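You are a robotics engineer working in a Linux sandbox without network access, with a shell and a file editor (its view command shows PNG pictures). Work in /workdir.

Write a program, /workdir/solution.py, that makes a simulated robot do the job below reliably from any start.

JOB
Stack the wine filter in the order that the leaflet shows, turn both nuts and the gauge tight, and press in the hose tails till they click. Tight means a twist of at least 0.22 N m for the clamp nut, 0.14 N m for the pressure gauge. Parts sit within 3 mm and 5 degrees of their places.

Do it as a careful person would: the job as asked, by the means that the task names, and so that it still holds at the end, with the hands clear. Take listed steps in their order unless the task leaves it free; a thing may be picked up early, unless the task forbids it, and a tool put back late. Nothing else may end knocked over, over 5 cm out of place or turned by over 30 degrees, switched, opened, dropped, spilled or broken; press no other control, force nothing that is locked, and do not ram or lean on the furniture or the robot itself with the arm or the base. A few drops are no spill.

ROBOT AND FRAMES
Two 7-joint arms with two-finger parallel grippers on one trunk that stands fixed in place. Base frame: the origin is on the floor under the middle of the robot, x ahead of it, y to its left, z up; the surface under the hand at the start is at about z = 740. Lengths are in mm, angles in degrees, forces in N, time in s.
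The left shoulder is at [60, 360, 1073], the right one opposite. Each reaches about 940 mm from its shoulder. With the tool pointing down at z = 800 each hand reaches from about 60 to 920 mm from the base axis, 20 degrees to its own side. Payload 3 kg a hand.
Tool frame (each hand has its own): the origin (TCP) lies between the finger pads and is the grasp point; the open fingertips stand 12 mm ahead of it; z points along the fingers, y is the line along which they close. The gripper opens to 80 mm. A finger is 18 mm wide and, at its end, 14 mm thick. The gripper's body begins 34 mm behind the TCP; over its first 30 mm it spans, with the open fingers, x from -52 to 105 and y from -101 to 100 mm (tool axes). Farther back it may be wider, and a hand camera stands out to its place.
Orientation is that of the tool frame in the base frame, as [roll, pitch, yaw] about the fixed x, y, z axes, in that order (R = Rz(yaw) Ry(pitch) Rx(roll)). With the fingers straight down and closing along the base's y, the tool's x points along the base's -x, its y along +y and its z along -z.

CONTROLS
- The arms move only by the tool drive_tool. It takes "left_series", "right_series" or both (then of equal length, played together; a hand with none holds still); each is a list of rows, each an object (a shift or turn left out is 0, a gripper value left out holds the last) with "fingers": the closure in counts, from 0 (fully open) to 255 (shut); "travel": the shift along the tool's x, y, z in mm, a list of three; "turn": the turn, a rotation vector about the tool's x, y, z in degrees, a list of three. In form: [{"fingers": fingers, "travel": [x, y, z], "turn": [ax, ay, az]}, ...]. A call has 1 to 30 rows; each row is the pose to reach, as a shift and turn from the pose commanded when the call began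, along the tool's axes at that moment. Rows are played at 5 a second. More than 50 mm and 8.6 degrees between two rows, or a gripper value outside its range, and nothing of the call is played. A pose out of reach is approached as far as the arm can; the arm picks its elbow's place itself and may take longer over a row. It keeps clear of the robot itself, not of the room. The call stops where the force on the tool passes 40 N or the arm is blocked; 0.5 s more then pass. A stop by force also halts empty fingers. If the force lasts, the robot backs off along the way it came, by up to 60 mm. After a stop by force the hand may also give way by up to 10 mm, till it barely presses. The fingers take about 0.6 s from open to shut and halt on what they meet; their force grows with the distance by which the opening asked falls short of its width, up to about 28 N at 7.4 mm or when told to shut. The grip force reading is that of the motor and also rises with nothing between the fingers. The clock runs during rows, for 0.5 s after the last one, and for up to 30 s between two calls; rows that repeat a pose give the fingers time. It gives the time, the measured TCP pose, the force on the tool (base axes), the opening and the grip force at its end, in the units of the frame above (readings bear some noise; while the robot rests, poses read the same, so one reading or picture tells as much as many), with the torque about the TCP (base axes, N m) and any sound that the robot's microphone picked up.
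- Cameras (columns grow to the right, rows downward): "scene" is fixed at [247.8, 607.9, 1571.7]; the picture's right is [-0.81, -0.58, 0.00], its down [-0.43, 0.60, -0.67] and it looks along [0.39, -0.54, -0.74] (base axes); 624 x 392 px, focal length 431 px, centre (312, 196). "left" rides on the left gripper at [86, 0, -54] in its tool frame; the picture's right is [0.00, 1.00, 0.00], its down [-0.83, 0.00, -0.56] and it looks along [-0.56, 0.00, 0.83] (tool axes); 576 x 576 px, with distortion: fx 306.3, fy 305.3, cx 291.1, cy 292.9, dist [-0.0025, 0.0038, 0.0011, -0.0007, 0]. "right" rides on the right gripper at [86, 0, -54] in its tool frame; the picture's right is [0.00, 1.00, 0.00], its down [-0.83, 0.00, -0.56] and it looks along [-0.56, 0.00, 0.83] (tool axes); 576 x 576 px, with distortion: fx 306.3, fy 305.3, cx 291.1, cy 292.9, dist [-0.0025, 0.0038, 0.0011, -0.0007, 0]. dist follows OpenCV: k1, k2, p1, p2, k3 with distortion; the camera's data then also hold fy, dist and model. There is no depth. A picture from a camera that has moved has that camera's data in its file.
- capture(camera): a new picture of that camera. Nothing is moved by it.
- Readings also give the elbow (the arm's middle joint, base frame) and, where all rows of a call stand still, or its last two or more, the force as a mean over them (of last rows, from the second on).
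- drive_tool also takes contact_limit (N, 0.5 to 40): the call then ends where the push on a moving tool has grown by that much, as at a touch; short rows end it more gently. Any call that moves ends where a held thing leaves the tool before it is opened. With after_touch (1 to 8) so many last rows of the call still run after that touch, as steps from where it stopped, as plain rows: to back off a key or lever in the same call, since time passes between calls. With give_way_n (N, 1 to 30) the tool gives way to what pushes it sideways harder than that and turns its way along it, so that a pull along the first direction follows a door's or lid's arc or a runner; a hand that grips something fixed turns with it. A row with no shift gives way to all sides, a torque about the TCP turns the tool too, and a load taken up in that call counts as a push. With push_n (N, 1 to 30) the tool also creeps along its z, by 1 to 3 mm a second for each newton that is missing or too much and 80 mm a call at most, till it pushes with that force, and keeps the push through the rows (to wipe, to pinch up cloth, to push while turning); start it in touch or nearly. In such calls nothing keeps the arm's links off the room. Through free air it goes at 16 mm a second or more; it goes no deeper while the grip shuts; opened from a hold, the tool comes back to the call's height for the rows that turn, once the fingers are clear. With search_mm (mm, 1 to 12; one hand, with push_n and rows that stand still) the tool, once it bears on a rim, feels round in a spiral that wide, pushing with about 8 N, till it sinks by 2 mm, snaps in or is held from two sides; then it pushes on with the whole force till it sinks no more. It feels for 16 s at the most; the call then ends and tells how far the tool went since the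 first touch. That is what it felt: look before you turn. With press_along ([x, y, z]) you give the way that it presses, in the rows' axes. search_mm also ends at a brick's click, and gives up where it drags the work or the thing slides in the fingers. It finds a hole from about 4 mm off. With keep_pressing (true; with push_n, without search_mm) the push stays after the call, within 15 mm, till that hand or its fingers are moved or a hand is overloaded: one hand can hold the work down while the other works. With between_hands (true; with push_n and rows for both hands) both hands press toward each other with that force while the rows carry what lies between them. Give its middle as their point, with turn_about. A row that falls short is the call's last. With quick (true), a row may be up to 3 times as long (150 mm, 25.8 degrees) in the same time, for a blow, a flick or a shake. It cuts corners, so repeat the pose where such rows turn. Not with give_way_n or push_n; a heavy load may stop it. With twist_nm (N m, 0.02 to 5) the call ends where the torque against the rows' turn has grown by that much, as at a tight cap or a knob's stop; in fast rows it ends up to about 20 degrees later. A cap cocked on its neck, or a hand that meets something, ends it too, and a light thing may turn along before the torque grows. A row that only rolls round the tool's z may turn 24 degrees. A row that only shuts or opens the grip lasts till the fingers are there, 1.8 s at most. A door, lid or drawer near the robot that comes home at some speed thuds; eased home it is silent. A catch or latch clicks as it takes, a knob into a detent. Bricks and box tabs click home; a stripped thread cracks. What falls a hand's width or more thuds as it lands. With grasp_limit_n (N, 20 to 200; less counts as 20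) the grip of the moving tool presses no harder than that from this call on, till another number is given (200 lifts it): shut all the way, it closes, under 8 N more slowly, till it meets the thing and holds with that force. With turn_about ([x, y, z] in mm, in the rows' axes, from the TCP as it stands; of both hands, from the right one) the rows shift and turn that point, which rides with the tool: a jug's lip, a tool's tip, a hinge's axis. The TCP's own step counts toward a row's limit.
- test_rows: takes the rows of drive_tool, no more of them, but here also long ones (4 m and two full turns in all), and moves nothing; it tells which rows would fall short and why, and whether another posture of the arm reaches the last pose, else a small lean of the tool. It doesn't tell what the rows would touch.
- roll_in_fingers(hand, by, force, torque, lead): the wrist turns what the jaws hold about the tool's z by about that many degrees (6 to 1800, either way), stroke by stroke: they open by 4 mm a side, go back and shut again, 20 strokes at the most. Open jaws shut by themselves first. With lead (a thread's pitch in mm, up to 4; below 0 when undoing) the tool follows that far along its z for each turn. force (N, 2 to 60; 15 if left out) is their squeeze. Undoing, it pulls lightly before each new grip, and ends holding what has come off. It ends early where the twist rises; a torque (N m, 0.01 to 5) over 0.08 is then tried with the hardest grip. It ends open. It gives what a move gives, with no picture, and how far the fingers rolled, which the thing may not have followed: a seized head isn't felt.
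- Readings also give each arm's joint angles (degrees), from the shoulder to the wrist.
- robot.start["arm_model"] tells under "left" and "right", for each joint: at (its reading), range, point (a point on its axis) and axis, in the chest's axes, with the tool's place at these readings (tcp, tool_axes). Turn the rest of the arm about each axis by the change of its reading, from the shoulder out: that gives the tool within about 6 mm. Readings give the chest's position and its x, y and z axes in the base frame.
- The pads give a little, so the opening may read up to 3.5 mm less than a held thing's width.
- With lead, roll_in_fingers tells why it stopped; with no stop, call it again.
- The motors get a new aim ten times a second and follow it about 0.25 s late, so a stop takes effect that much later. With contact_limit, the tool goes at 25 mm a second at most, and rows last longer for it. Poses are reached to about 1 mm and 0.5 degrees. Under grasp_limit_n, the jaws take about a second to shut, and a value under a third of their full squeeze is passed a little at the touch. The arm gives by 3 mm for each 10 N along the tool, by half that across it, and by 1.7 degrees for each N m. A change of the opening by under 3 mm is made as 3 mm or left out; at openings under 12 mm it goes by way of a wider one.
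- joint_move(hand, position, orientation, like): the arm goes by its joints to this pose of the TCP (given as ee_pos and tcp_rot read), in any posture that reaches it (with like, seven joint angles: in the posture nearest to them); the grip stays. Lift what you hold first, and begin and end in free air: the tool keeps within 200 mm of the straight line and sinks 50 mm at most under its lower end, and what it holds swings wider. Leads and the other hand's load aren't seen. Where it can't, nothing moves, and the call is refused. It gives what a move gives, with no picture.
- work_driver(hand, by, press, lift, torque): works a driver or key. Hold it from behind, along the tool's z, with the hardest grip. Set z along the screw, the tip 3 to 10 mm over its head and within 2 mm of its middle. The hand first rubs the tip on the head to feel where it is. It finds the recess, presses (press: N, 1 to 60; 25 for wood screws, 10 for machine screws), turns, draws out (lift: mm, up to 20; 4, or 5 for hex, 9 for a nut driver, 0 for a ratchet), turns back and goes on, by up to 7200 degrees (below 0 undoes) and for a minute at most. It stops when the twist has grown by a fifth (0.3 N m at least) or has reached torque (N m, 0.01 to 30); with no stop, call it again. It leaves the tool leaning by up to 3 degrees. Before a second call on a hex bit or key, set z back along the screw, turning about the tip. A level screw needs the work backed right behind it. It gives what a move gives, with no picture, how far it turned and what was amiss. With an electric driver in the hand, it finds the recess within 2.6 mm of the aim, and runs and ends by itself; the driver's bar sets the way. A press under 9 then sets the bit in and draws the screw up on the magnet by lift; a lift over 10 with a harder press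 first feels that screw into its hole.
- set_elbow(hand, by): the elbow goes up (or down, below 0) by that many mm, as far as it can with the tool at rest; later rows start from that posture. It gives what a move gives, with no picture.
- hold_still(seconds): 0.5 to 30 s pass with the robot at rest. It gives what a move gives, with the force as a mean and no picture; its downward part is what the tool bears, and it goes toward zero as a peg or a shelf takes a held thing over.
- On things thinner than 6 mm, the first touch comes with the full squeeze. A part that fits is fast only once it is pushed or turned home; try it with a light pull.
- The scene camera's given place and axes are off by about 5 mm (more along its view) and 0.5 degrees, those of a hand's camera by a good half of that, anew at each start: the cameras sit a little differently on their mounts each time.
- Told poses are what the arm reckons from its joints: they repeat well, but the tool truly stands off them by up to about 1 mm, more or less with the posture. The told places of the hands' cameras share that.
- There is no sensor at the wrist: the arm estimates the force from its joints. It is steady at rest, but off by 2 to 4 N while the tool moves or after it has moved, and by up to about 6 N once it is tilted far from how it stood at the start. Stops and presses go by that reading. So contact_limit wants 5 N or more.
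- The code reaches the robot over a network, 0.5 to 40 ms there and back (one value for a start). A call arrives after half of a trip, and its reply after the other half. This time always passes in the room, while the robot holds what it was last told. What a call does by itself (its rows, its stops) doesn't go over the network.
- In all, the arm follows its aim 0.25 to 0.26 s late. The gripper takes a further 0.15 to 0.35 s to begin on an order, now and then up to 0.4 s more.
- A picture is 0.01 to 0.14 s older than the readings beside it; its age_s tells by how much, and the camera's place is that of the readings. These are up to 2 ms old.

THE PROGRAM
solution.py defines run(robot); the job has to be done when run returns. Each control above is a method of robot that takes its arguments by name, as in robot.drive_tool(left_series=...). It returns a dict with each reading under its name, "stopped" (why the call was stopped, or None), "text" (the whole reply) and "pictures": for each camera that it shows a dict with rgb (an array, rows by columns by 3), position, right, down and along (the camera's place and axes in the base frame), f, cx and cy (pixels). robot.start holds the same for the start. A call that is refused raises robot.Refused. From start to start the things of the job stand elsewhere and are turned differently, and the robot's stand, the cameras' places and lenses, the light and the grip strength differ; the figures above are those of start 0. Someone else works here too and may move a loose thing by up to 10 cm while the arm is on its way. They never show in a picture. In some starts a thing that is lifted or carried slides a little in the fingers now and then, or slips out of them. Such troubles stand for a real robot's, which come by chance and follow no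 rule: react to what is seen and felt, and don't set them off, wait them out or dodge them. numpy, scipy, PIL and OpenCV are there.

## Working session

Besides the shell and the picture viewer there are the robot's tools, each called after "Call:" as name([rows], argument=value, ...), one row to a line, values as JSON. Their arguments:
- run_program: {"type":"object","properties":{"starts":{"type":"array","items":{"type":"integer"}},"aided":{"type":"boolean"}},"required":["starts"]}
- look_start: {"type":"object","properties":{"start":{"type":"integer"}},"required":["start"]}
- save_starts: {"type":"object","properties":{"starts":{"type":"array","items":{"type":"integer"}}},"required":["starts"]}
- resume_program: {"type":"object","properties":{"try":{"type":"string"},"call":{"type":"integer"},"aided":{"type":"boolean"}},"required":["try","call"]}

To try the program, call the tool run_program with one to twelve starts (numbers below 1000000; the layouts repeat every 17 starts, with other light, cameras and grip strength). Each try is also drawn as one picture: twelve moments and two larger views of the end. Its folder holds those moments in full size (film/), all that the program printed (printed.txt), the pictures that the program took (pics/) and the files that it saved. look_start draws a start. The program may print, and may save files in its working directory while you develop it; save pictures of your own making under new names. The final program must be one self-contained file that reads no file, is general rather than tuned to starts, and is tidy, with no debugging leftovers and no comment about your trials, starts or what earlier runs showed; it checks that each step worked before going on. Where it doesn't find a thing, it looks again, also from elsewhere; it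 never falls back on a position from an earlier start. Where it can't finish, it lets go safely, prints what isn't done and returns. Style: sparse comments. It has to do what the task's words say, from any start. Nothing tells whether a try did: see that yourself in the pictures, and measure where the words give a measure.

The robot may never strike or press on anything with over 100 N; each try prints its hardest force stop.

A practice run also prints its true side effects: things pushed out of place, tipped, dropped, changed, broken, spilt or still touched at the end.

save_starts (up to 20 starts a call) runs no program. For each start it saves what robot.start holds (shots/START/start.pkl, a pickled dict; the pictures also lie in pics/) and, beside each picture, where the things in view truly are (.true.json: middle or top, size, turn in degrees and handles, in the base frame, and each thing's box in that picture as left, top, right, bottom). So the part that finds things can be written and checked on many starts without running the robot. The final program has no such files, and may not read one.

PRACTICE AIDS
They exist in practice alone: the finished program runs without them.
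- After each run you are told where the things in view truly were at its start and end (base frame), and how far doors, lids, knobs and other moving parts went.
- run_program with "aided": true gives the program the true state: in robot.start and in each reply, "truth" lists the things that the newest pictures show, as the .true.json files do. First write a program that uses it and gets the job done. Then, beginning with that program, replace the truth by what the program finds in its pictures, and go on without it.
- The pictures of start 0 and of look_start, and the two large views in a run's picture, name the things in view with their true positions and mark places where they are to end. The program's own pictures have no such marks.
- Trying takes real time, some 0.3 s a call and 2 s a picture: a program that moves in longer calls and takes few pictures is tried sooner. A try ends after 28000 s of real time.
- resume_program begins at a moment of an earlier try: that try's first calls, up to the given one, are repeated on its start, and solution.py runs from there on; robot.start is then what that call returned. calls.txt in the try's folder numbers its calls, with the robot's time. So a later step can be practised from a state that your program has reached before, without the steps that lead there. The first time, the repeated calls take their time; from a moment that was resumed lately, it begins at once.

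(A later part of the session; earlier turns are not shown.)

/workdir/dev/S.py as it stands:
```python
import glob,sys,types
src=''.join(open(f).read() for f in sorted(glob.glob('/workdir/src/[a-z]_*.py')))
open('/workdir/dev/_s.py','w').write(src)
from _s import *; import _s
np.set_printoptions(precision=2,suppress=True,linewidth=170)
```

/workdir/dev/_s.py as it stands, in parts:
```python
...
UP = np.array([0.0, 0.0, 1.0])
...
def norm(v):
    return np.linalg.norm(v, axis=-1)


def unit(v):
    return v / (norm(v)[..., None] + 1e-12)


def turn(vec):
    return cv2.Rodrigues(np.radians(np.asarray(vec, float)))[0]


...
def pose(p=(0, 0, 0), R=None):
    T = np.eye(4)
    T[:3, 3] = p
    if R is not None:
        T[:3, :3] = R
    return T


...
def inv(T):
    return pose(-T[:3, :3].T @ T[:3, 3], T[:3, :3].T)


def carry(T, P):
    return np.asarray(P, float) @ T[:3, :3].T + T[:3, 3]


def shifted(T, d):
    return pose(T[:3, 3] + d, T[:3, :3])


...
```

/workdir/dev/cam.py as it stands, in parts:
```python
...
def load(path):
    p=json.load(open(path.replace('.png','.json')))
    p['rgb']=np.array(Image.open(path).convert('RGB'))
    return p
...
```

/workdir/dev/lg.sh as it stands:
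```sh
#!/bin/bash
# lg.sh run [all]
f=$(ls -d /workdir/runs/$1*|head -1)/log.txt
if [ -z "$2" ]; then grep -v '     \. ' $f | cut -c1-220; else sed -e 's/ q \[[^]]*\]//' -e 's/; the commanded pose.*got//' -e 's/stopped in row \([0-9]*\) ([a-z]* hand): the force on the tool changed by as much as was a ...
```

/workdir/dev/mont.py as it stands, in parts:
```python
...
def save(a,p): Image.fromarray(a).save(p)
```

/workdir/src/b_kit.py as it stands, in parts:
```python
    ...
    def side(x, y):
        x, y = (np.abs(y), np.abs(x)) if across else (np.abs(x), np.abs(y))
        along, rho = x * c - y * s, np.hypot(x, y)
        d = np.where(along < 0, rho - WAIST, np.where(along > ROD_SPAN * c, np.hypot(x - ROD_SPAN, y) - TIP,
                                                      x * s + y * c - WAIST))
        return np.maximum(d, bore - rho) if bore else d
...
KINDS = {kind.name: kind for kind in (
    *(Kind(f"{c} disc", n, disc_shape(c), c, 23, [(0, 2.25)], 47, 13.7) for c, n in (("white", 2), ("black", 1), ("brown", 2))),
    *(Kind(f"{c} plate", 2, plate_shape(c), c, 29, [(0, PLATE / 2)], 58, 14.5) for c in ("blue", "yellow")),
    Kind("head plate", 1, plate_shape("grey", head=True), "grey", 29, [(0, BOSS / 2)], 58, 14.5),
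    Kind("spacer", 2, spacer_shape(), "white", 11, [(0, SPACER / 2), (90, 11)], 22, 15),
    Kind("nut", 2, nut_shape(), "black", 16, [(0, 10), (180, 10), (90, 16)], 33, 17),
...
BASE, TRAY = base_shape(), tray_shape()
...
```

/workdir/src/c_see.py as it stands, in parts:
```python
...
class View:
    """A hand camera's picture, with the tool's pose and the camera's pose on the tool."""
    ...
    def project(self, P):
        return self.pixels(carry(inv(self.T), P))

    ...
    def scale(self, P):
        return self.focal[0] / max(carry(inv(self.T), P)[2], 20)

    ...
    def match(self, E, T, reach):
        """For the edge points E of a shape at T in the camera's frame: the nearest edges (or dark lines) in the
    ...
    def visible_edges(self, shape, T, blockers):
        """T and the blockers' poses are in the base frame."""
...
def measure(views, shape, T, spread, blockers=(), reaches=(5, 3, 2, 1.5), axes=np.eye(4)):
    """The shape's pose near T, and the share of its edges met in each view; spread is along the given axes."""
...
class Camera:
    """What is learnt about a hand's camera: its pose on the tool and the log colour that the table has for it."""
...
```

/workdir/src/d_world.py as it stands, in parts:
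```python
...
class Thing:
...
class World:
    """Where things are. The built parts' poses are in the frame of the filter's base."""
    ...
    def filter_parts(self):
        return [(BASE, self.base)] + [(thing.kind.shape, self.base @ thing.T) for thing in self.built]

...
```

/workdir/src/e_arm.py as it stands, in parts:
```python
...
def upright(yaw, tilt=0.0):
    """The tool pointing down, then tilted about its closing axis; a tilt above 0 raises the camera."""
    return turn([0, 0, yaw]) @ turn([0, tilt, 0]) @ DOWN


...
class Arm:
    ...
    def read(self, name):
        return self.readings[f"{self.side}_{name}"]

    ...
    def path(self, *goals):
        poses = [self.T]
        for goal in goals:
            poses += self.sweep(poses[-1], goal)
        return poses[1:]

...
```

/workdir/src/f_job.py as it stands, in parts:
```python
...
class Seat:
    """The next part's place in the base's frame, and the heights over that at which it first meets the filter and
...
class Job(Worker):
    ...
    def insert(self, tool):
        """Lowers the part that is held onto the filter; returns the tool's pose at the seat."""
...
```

```bash
cd /workdir; dev/lg.sh 022_start103 all | sed -n '/^\[385|/,/^\[388|/p;/^\[49[5-9]|/,/^\[551|/p' | cut -c1-230 | grep -v "drive 2   "
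```

```text
[385|581]     . l drive 10  {'contact_limit': 7} [666.5 251.1 875.2]y-113.0l[-8.19  3.48] F [ 1.9 -1.3  1.8] w 21.10 28.10 TOUCH 6 
[385|581]   down [-0.67 -0.17 14.04] [-0.18  0.21  0.15]
[386|583]     . l drive 9  {'contact_limit': 13} [667.2 250.8 860.8]y-113.0l[-8.38  3.56] F [-1.4 -4.9 11.6] w 21.10 27.40  
[386|583]   pushed [ 0.03 -0.47 -0.36] [-0.36  0.29  0.15]
[387|585]     . l drive 1 159  [667.1 250.8 860.9]y-113.0l[-8.42  3.46] F [ 1.7 -0.7  4. ] w 30.00 0.10  
[388|586]     . l drive 5   [666.7 251.3 911.3]y-113.0l[-8.13  3.12] F [1.5 0.7 0.5] w 30.00 0.00  
[501|750]   over [-0.15  0.5   1.87] [-0.3  -0.04 -0.23]
[502|752]     . r drive 7  {'contact_limit': 7} [595.  263.2 797.7]y179.6l[ -1.09 -57.3 ] F [1.3 1.6 2.3] w 21.10 27.80 TOUCH 6 
[502|752]   down [-0.15  0.9   9.37] [-0.3  -0.04 -0.23]
[503|758]     . r drive 2  {'push_n': 8, 'search_mm': 2.5, 'press_along': [-0.8415107819453062, -0.009428493646784294, 0.5401580392601335]} [596.8 261.9 791.5]y179.4l[ -0.31 -57.8 ] F [0.  2.  3.8] w 21.10 28.30 stopped in row 2 (
[503|758]   searched [ 1.65 -0.4   3.17] [ 0.51 -0.54  0.03]
[504|760]     . r drive 5  {'contact_limit': 22} [596.8 262.  791. ]y179.2l[ -0.52 -58.  ] F [-2.8 -2.8 16.1] w 21.10 27.90  
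[505|761]     . r drive 6  {'contact_limit': 28} [596.8 262.  785.7]y179.2l[ -0.52 -58.2 ] F [-4.2 -5.8 22.8] w 21.10 27.50  {'heard': 'snap'}
[506|764]     . r drive 1 161  [596.7 261.9 785.7]y179.1l[ -0.64 -58.3 ] F [-0.4  0.7  3.5] w 30.00 0.10  
[507|765]     . r drive 6   [598.4 261.8 903.9]y179.1l[ -0.47 -57.6 ] F [-0.6  3.2  0.4] w 30.00 0.00  
[508|771]     . r drive 24 0  [586.1 263.  955.3]y15.0l[ -0.11 -14.33] F [-1.6  1.3 -0.8] w 80.00 0.00  
[509|773]     . r drive 7 0  [584.6 263.4 875. ]y0.2l[ -0.07 -10.  ] F [-1.2  1.6 -0.2] w 80.00 0.10  
[510|773]   base [640.89 188.99 738.7 ]r[ -0.01  -0.04 -23.04] moved [-0.92  0.26 -0.77] [0.75] 127.00
[510|773]   placed red tail [ 0.09 -0.24 -0.26] [ 0.04 -0.05 -0.  ] [0.72 0.5 ] 0.72 through 0.35 [0.77]
[510|773]   absent green tail 0.14 through 0.88 [0.34]
[510|773] checkpoint 510 16
[511|774] PLAN green tail [673.22  18.57 750.8 ] 39.18 (right [672.23  18.68 753.2 ]y173.7l[0. 0.] 21.60 9 [400.71   0.71 753.2 ]y45.0l[ 0. -0.]) stopover [382.32 -17.68 750.8 ]r[-35.18  84.92  35.18]
[512|774]     . r test_ 28   [584.  263.1 954.5]y0.2l[ -0.17 -10.  ] F [-0.9  1.3  0.5] w 80.00 0.10  {'every row is in reach': ''}
[513|810]     . r drive 22 129  [668.6  30.6 955.8]y165.9l[ 0.02 -0.73] F [-3.1  3.1 -0.4] w 40.20 0.10  
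[514|811]     . r drive 5 129  [672.6  19.4 868. ]y173.9l[ 0.18 -0.22] F [-1.9  1.3  1.2] w 40.20 0.00  
[516|813]     . r drive 4   [672.5  19.6 796.2]y172.9l[-0.07  0.21] F [-1.2  0.   0. ] w 40.20 0.00  
[517|813]   sized green tail [673.57  19.64 749.34] slope 90.28 [0.71 0.72]
[517|813]   laid [674.26  19.53 750.65] [0.69 0.64]
[519|816]     . r drive 3  {'contact_limit': 8} [673.2  19.4 753.6]y173.2l[ 0.19 -0.12] F [-1.9  1.5  1.2] w 40.20 0.00  
[520|817]     . r drive 1 255  [673.1  19.3 753.4]y173.2l[ 0.19 -0.12] F [-1.9  1.5  1.2] w 20.70 27.90  
[521|823]     . r drive 29   [401.    0.4 788. ]y45.1l[-0.28 -0.14] F [-2.6  1.6  0.8] w 20.70 28.00  
[522|823]   in hand [-0.36  0.1   0.58] [0.   0.04 0.05] 0.62 0 1
[524|826]     . r drive 7  {'contact_limit': 7} [400.3   0.4 753.2]y45.2l[0.14 0.14] F [-2.   1.2  1.5] w 20.70 27.80 TOUCH 7 
[525|828]     . r drive 1 161  [400.3   0.4 753.2]y45.2l[0.14 0.14] F [-1.8  1.4  1. ] w 29.60 0.10  
[526|829] PLAN green tail [400.    0.  750.8] 22.70 (left [400.71   0.71 756.09]y-135.0l[-21.21  21.21] 21.60 9 [556.92 162.89 786.06]y-135.5l[ 42.01 -42.85]) stopover None
[527|837]     . r drive 17   [ 399.2 -518.8 1061.7]y-0.0l[-0.1 -0.1] F [-1.2  2.7  0.3] w 29.60 0.10  
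[528|837]     . l test_ 24   [ 399.1  518.8 1059.7]y-0.0l[ 0.1 -0. ] F [0.2 1.4 1.1] w 56.20 0.00  {'every row is in reach': ''}
[529|842]     . l drive 23 129  [400.8   0.9 871.1]y-134.9l[-21.25  21.03] F [0.2 0.6 0.9] w 39.40 0.10  
[531|844]     . l drive 4   [402.7   1.5 798.3]y-134.9l[-21.46  21.53] F [ 0.2 -0.3  1.5] w 39.40 0.00  
[532|844]   sized green tail [401.71  -0.1  750.45] slope 89.46 [0.57 0.64]
[532|844]   laid [401.8   -0.03 750.66] [0.55 0.65]
[534|847]     . l drive 3  {'contact_limit': 8} [402.7   0.7 755.9]y-135.0l[-21.14  21.14] F [ 1.3 -0.7  1.2] w 39.40 0.10  
[535|848]     . l drive 1 255  [402.7   0.7 755.8]y-135.0l[-21.14  21.14] F [ 1.4 -0.8  1.6] w 20.70 28.40  
[536|853]     . l drive 23   [556.9 162.1 955.8]y-135.6l[ 42.18 -43.09] F [1.8 0.7 1. ] w 20.70 28.10  
[537|853]   in hand [-0.43  0.16  0.49] [ 0.04 -0.26  0.3 ] 0.55 0 1
[537|853]   base [641.25 190.02 738.9 ]r[  0.     0.01 -22.99] moved [0.36 1.04 0.2 ] [0.87] 68.50
[538|855]     . l drive 7   [556.9 163.7 810.7]y-135.6l[ 42.18 -43.09] F [2.4 0.9 2.6] w 20.70 28.90  
[539|855]   in hand [ 0.03  0.04 -0.09] [-0.01 -0.05 -0.09] 0.59 0 1
[539|855]   base [641.67 189.75 739.48]r[  0.02   0.02 -23.07] moved [ 0.42 -0.27  0.58] [0.8] 69.50
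[542|858]   over [-0.06  0.4   5.03] [-0.33 -0.2  -0.09]
[543|860]     . l drive 9  {'contact_limit': 7} [556.9 163.9 796.8]y-135.3l[ 41.92 -43.36] F [ 1.6 -0.1  1.6] w 20.70 27.90 TOUCH 5 
[543|860]   down [-0.46  0.2  11.23] [-0.33 -0.2  -0.09]
[544|865]     . l drive 2  {'push_n': 8, 'search_mm': 2.5, 'press_along': [-0.8686315144381913, -0.009511539248657996, 0.49536736140558935]} [557.6 163.6 791.3]y-135.8l[ 42.25 -43.03] F [1.  1.3 3.2] w 20.70 28.40 stopped in row 2
[544|865]   searched [ 0.24 -0.1   5.73] [ 0.23  0.35 -0.09]
[545|867]     . l drive 7  {'contact_limit': 22} [557.5 163.6 785.9]y-135.6l[ 42.34 -43.21] F [ 1.7  2.3 16.1] w 20.70 28.10  {'heard': 'snap'}
[546|868]     . l drive 1 161  [557.4 163.6 785.9]y-135.6l[ 42.36 -43.06] F [2.3 0.9 1.1] w 29.60 0.00  
[547|870]     . l drive 6   [557.7 163.9 909. ]y-135.8l[ 42.14 -43.13] F [3.5 1.8 0.7] w 29.60 0.10  
[548|876]     . l drive 26 0  [544.  166.4 874.8]y0.0l[  0.1 -10.2] F [ 2.3 -0.7  2.2] w 80.00 0.10  
[549|876]   base [641.04 189.86 739.58]r[ -0.01   0.01 -23.1 ] moved [-0.63  0.11  0.1 ] [0.77] 107.00
[549|876]   placed green tail [ 0.05 -0.    0.22] [-0.02 -0.19  0.  ] [0.63 0.44] 0.63 through 0.23 [0.78]
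[551|880]     . l drive 11   [ 399.3  520.3 1059.4]y0.0l[-0.3  0.3] F [3.1 2.  1.8] w 80.00 0.10  
```

```bash
cd /workdir; grep -E "^\[(509|511|513|514|516|521|524)\|" runs/022_start103/log.txt | grep " \. " | cut -c1-200; for d in runs/021* runs/022*; do awk -F'[][|]' '/ \. . drive/ {n=$0; sub(/.*drive /,"",n); split(n,a," "); if ($3-t > a[1]*0.2*1.6+4 && $0 !~ /contact_limit|push_n/) print FILENAME, $2, "dt", $3-t, "rows", a[1]} {t=$3}' $d/log.txt; done; grep -n "search_mm" runs/022_start103/log.txt | cut -c200-700
```

```text
[509|773]     . r drive 7 0  [584.6 263.4 875. ]y0.2l[ -0.07 -10.  ] F [-1.2  1.6 -0.2] [-0.14  0.08  0.12] w 80.00 0.10 q [ 9 61 49]  
[511|774]     . r drive 2   [584.  263.1 954.5]y0.2l[ -0.17 -10.  ] F [-0.9  1.3  0.5] [ 0.04  0.15 -0.03] w 80.00 0.10 q [ 8 69 49]  
[513|810]     . r drive 22 129  [668.6  30.6 955.8]y165.9l[ 0.02 -0.73] F [-3.1  3.1 -0.4] [-0.34  0.04 -0.08] w 40.20 0.10 q [  -6   61 -130]  
[514|811]     . r drive 5 129  [672.6  19.4 868. ]y173.9l[ 0.18 -0.22] F [-1.9  1.3  1.2] [-0.05  0.   -0.05] w 40.20 0.00 q [  -8   52 -138]  
[516|813]     . r drive 4   [672.5  19.6 796.2]y172.9l[-0.07  0.21] F [-1.2  0.   0. ] [ 0.1  -0.08  0.2 ] w 40.20 0.00 q [  -7   47 -138]  
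[521|823]     . r drive 29   [401.    0.4 788. ]y45.1l[-0.28 -0.14] F [-2.6  1.6  0.8] [-0.13 -0.22  0.06] w 20.70 28.00 q [ 0 20  2]  
[524|826]     . r drive 7  {'contact_limit': 7} [400.3   0.4 753.2]y45.2l[0.14 0.14] F [-2.   1.2  1.5] [-0.06 -0.02  0.04] w 20.70 27.80 q [ 1 15  1] stopped in row 7 (right hand): the force on the t
runs/021_start0/log.txt 40 dt 11 rows 1
runs/021_start0/log.txt 272 dt 10 rows 14
runs/022_start103/log.txt 40 dt 13 rows 1
runs/022_start103/log.txt 161 dt 9 rows 11
runs/022_start103/log.txt 371 dt 12 rows 24
runs/022_start103/log.txt 513 dt 36 rows 22
runs/022_start104/log.txt 40 dt 14 rows 1
runs/022_start107/log.txt 40 dt 14 rows 1
runs/022_start114/log.txt 40 dt 12 rows 1
8] [0.05 0.52 0.14] w 21.10 28.30 q [-57  32 -67] stopped in row 2 (right hand): it sank and bears again, or is held from two sides; the commanded pose is now the measured one {'the right tool went since the first touch': [0.0, -0.5, -3.9]}
3.2] [-0.6   0.27 -0.1 ] w 20.70 28.40 q [  40   21 -103] stopped in row 2 (left hand): it sank and bears again, or is held from two sides; the commanded pose is now the measured one {'the left tool went since the first touch': [0.3, -0.2, -3.5]}
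```

View /workdir/runs/022_start103/film.png

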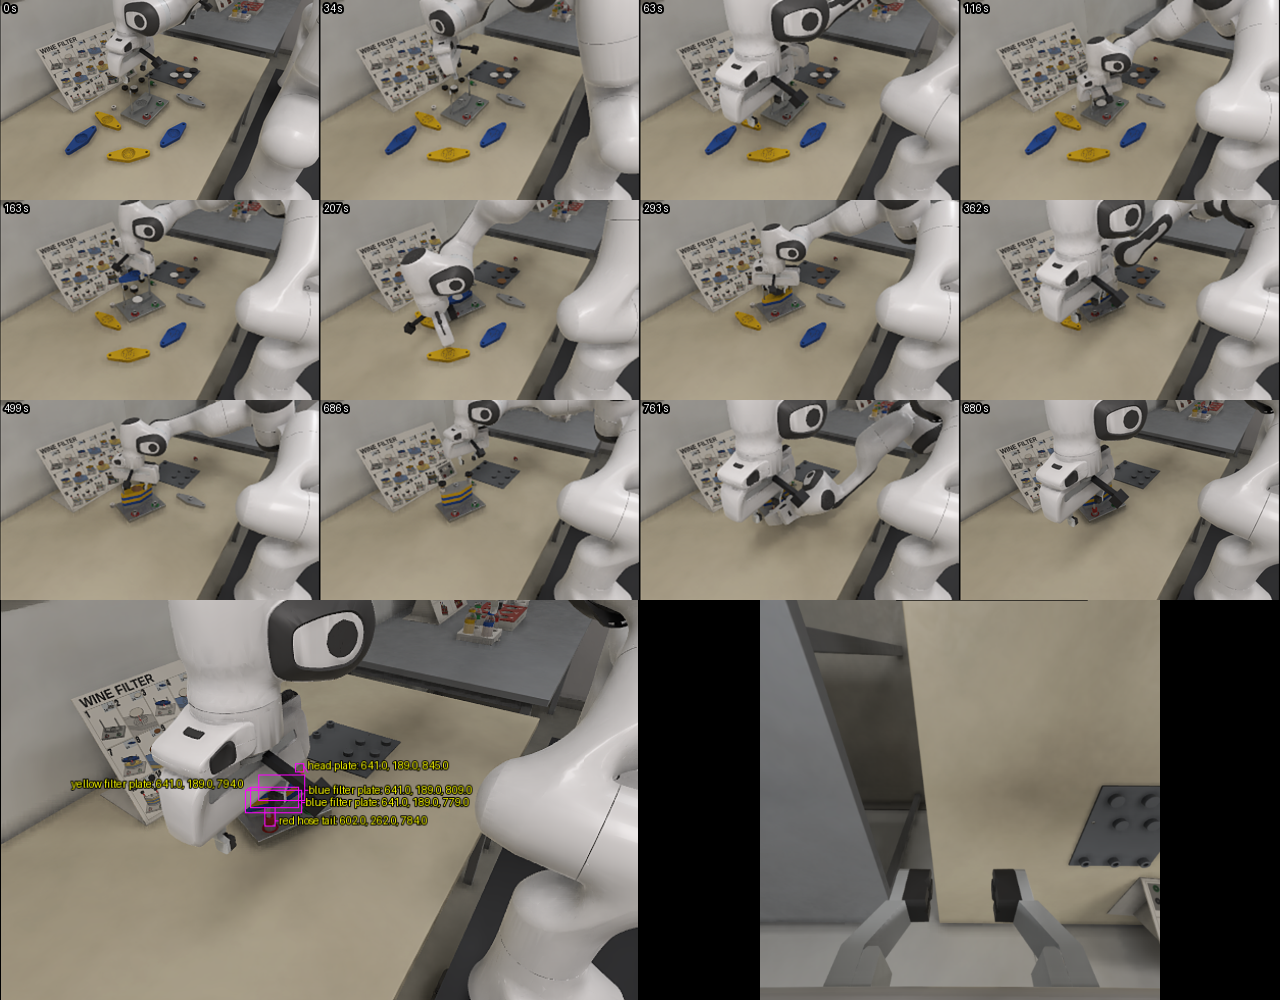

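```bash
cd /workdir; ls runs/021_start0/pics | sed -n '7,12p'; cat runs/021_start0/pics/$(ls runs/021_start0/pics | sed -n '9p') | head -c 900; echo; ls dev; grep -l "def load\|def views\|def runview" dev/*.py
```

```text
004_right.json
004_right.png
006_right.json
006_right.png
009_right.json
009_right.png
{"position": [663.8, -439.4, 1112.8], "right": [-0.0008, 1.0, 0.0022], "down": [0.8267, -0.0006, 0.5626], "along": [0.5626, 0.0024, -0.8267], "f": 306.3, "cx": 291.1, "cy": 292.9, "fy": 305.3, "dist": [-0.0025, 0.0038, 0.0011, -0.0007, 0], "model": "radial", "age_s": 0.037}
S.py
_s.py
an1.py
ba0.py
ba1.py
cam.py
cam004.npy
col.py
d1.py
dbg.py
e1.py
e2.py
e3.py
e4.py
e5.py
e6.py
e7.py
e8.py
lay.py
lg.sh
lib0.py
lib1.py
m.py
m_base.py
m_base2.py
m_leaf.py
m_plate.py
m_tray.py
meas.py
mont.py
p1_core.py
p2_shapes.py
poses004.pkl
t_find.py
t_plan.py
t_true.py
tr.py
v2.py
v3.py
v_surv.py
x1.py
x_disc.py
dev/cam.py
dev/m_plate.py
```

```bash
cd /workdir; cat > dev/rv.py <<'E'
import sys,re,glob,json,pickle; sys.path.insert(0,'/workdir/dev')
from S import *
from PIL import Image
class Run:
    def __init__(s,name):
        s.d=glob.glob(f'/workdir/runs/{name}*')[0]; s.log=open(s.d+'/log.txt').read().splitlines()
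        s.states={int(re.search(r'state_(\d+)',f).group(1)):f for f in glob.glob(s.d+'/state_*.pkl')}
    def state(s,call):
        k=max([c for c in s.states if c<=call] or [min(s.states)]); return pickle.load(open(s.states[k],'rb'))
    def world(s,call):
        st=s.state(call); w=World(); w.base,w.tray,w.leaflet=st['base'],st['tray'],st['leaflet']
        w.loose,w.built=([Thing(KINDS[n],T,m) for n,T,m in st[k]] for k in ('loose','built')); return w
    def view(s,call):
        f=glob.glob(f'{s.d}/pics/{call+1:03d}_*.png')[0]; side=f[:-4].split('_')[-1]; p=json.load(open(f[:-4]+'.json')); p['rgb']=np.array(Image.open(f).convert('RGB'))
        for l in s.log:
            m=re.match(r'\[(\d+)\|\d+\]     \. (.) .*?\[([-\d. ]+)\]y([-\d.]+)l\[([-\d. ]+)\].* w ([-\d.]+)',l)
            if m and int(m.group(1))<=call and m.group(2)==side[0]: last=m
        tool=pose(np.array(last.group(3).split(),float),turn(np.r_[np.array(last.group(5).split(),float),0])@upright(float(last.group(4))))
        c=Camera(); c.mount,c.table=s.state(call)['cams'][side=='right']
        return View(p,tool,float(last.group(6)),c)
def crop(view,items,size=600,blockers=()):
    uvs=[view.project(carry(T,view.visible_edges(sh,T,list(blockers))[:,:3])) for sh,T in items]
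    uv=np.vstack(uvs); c=(uv.min(0)+uv.max(0))/2; k=size/((uv.max(0)-uv.min(0)).max()+30)
    M=np.array([[-k,0,size/2+k*c[0]],[0,-k,size/2+k*c[1]]]); im=cv2.warpAffine((255*(view.rgb/255.)**0.7).astype(np.uint8),M,(size,size),flags=cv2.INTER_CUBIC)
    for i,u in enumerate(uvs):
        for q in u@M[:,:2].T+M[:,2]: cv2.circle(im,(int(q[0]*16),int(q[1]*16)),16,[(255,0,255),(0,255,255),(255,255,0)][i%3],-1,cv2.LINE_AA,4)
    return im
def out(ims,cols=3,name='a'):
    ims=list(ims); ims+= [np.zeros_like(ims[0])]*(-len(ims)%cols)
    Image.fromarray(np.vstack([np.hstack(ims[i:i+cols]) for i in range(0,len(ims),cols)])).save(f'/workdir/view/{name}.png')
E
cat > dev/g1.py <<'E'
from rv import *
ims=[]
for name,call,z in (('021',421,4.2),('021',442,0),('022_start103',479,4.2)):
    r=Run(name); v=r.view(call); w=r.world(call-25); k=KINDS['gauge']
    w.base=measure([v],BASE,w.base,(2,2,.6,.12,.12,.7),w.filter_parts()[1:])[0]
    T=shifted(w.base@Seat(w,k).T,z*UP); ims.append(crop(v,[(k.shape,T)]))
    E=v.visible_edges(k.shape,T,[]); goal,n,tr=v.match(E,inv(v.T)@T,3); uv=v.project(carry(T,E[:,:3])); c=uv.mean(0)
    off=((goal-uv)*n).sum(1)*np.sign(((uv-c)*n).sum(1))/v.scale(T[:3,3])
    eye=carry(inv(T),v.T[:3,3]); side=unit(E[:,:2])@unit(eye[:2]); r_=np.round(norm(E[:,:2]),1)
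    for key in sorted(set(zip(r_,np.round(E[:,2],1)))):
        m=(r_==key[0])&(np.round(E[:,2],1)==key[1])
        if m.sum()>5: print(name,key,[ (round(float(np.median(off[m&q])),2), round(float(tr[m&q].mean()),2)) if (m&q).any() else None for q in (side>0.7,abs(side)<0.4,side<-0.7)])
out(ims)
E
cd dev; python g1.py
```

```text
Traceback (most recent call last):
  File "/workdir/dev/g1.py", line 4, in <module>
    r=Run(name); v=r.view(call); w=r.world(call-25); k=KINDS['gauge']
                   ~~~~~~^^^^^^
  File "/workdir/dev/rv.py", line 14, in view
    f=glob.glob(f'{s.d}/pics/{call+1:03d}_*.png')[0]; side=f[:-4].split('_')[-1]; p=json.load(open(f[:-4]+'.json')); p['rgb']=np.array(Image.open(f).convert('RGB'))
      ~~~~~~~~~~~~~~~~~~~~~~~~~~~~~~~~~~~~~~~~~~~^^^
IndexError: list index out of range
```

View /workdir/view/a.png

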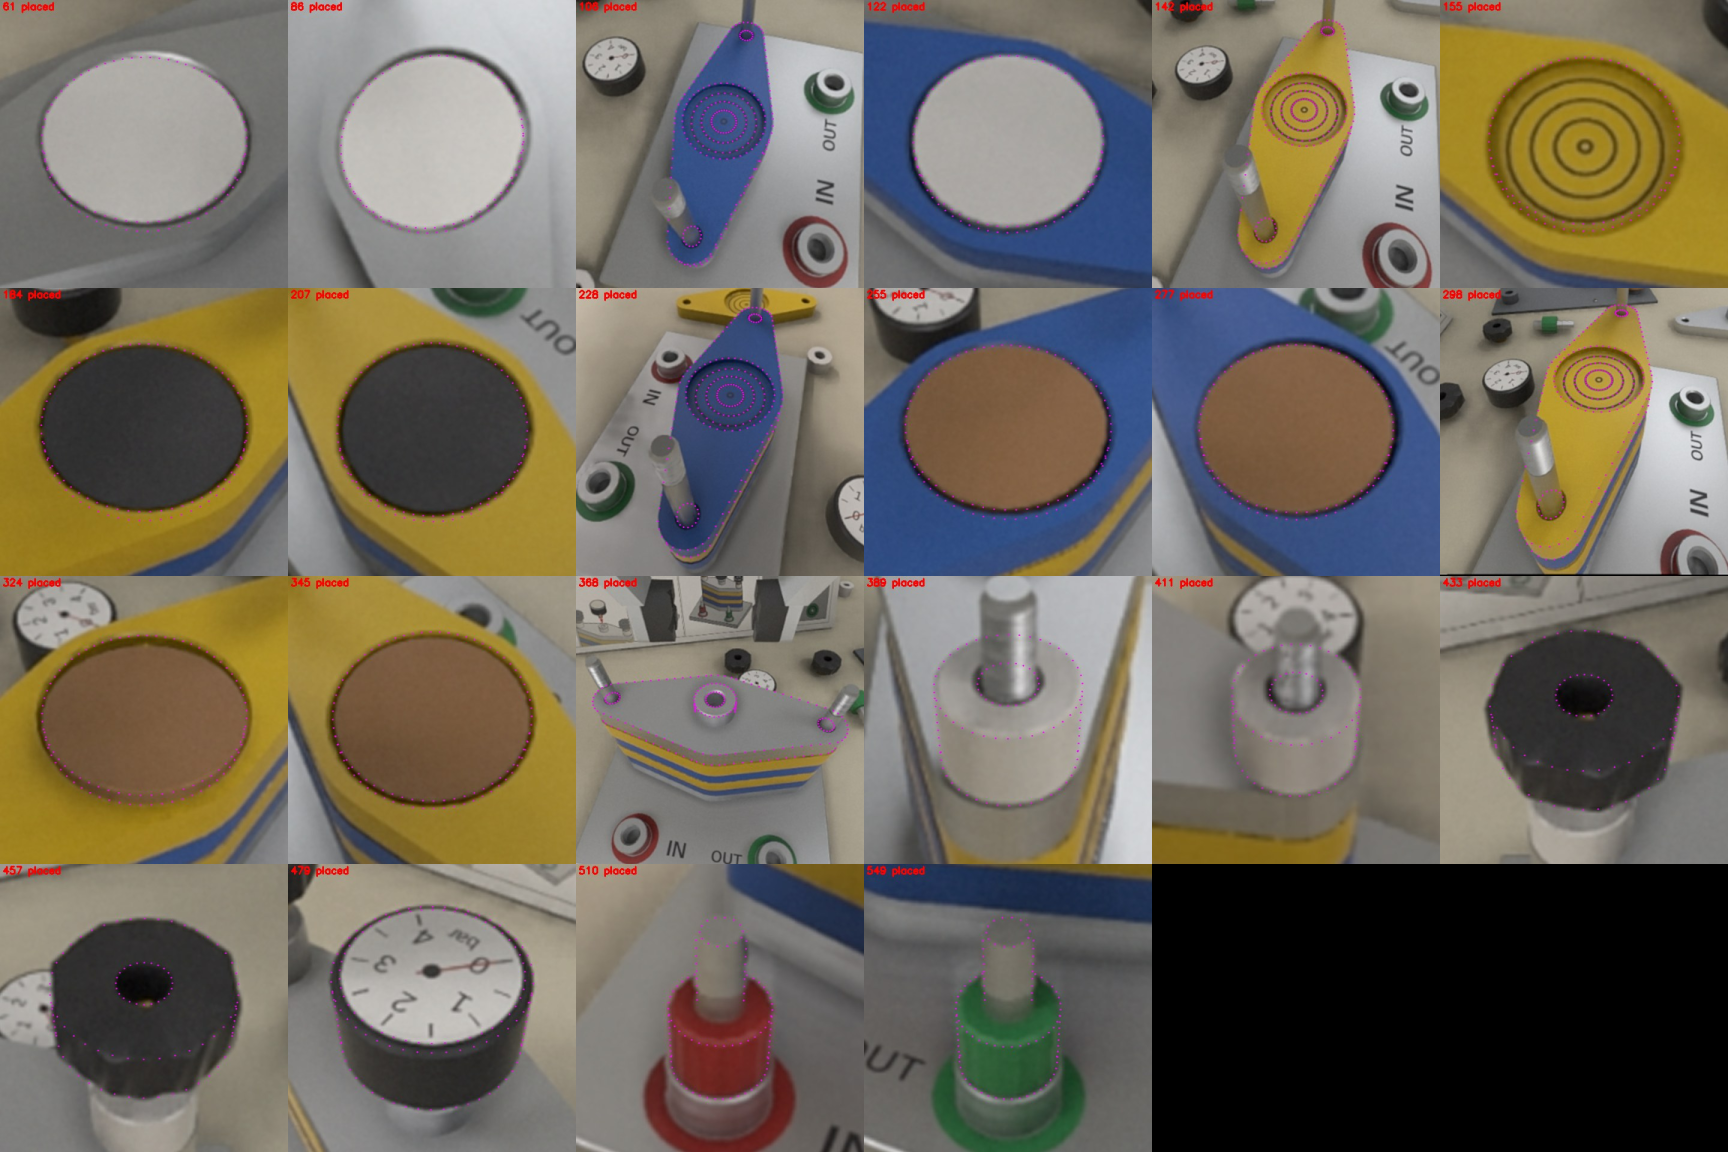

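```bash
cd /workdir; python - <<'E'
p='dev/rv.py'; s=open(p).read()
s=s.replace("""f=glob.glob(f'{s.d}/pics/{call+1:03d}_*.png')[0];""","""caps=[int(l.split()[0]) for l in open(s.d+'/calls.txt') if 'capture' in l]
        f=sorted((f for f in glob.glob(f'{s.d}/pics/*.png') if '/000_' not in f),key=lambda f:int(f.split('/')[-1].split('_')[0]))[caps.index(call)];""")
open(p,'w').write(s)
E
cd dev; python g1.py
```

```text
021 (np.float64(18.3), np.float64(39.0)) [(-0.55, 1.0), (-0.85, 1.0), (0.15, 1.0)]
021 (np.float64(20.0), np.float64(19.2)) [(-0.21, 1.0), (-0.16, 1.0), None]
021 (np.float64(20.0), np.float64(38.4)) [(0.71, 0.53), (-0.47, 0.6), (-0.72, 0.6)]
021 (np.float64(18.3), np.float64(39.0)) [(-1.05, 1.0), (-0.56, 0.92), (-0.39, 1.0)]
021 (np.float64(20.0), np.float64(19.2)) [(-0.56, 1.0), (-0.01, 1.0), None]
021 (np.float64(20.0), np.float64(38.4)) [(0.3, 0.54), (-0.33, 0.6), (-0.21, 0.6)]
022_start103 (np.float64(18.3), np.float64(39.0)) [(-1.1, 1.0), (-0.88, 1.0), (-0.42, 1.0)]
022_start103 (np.float64(20.0), np.float64(19.2)) [(-0.65, 1.0), (-0.3, 1.0), None]
022_start103 (np.float64(20.0), np.float64(38.4)) [(0.09, 0.46), (-0.28, 0.6), (-0.32, 0.6)]
```

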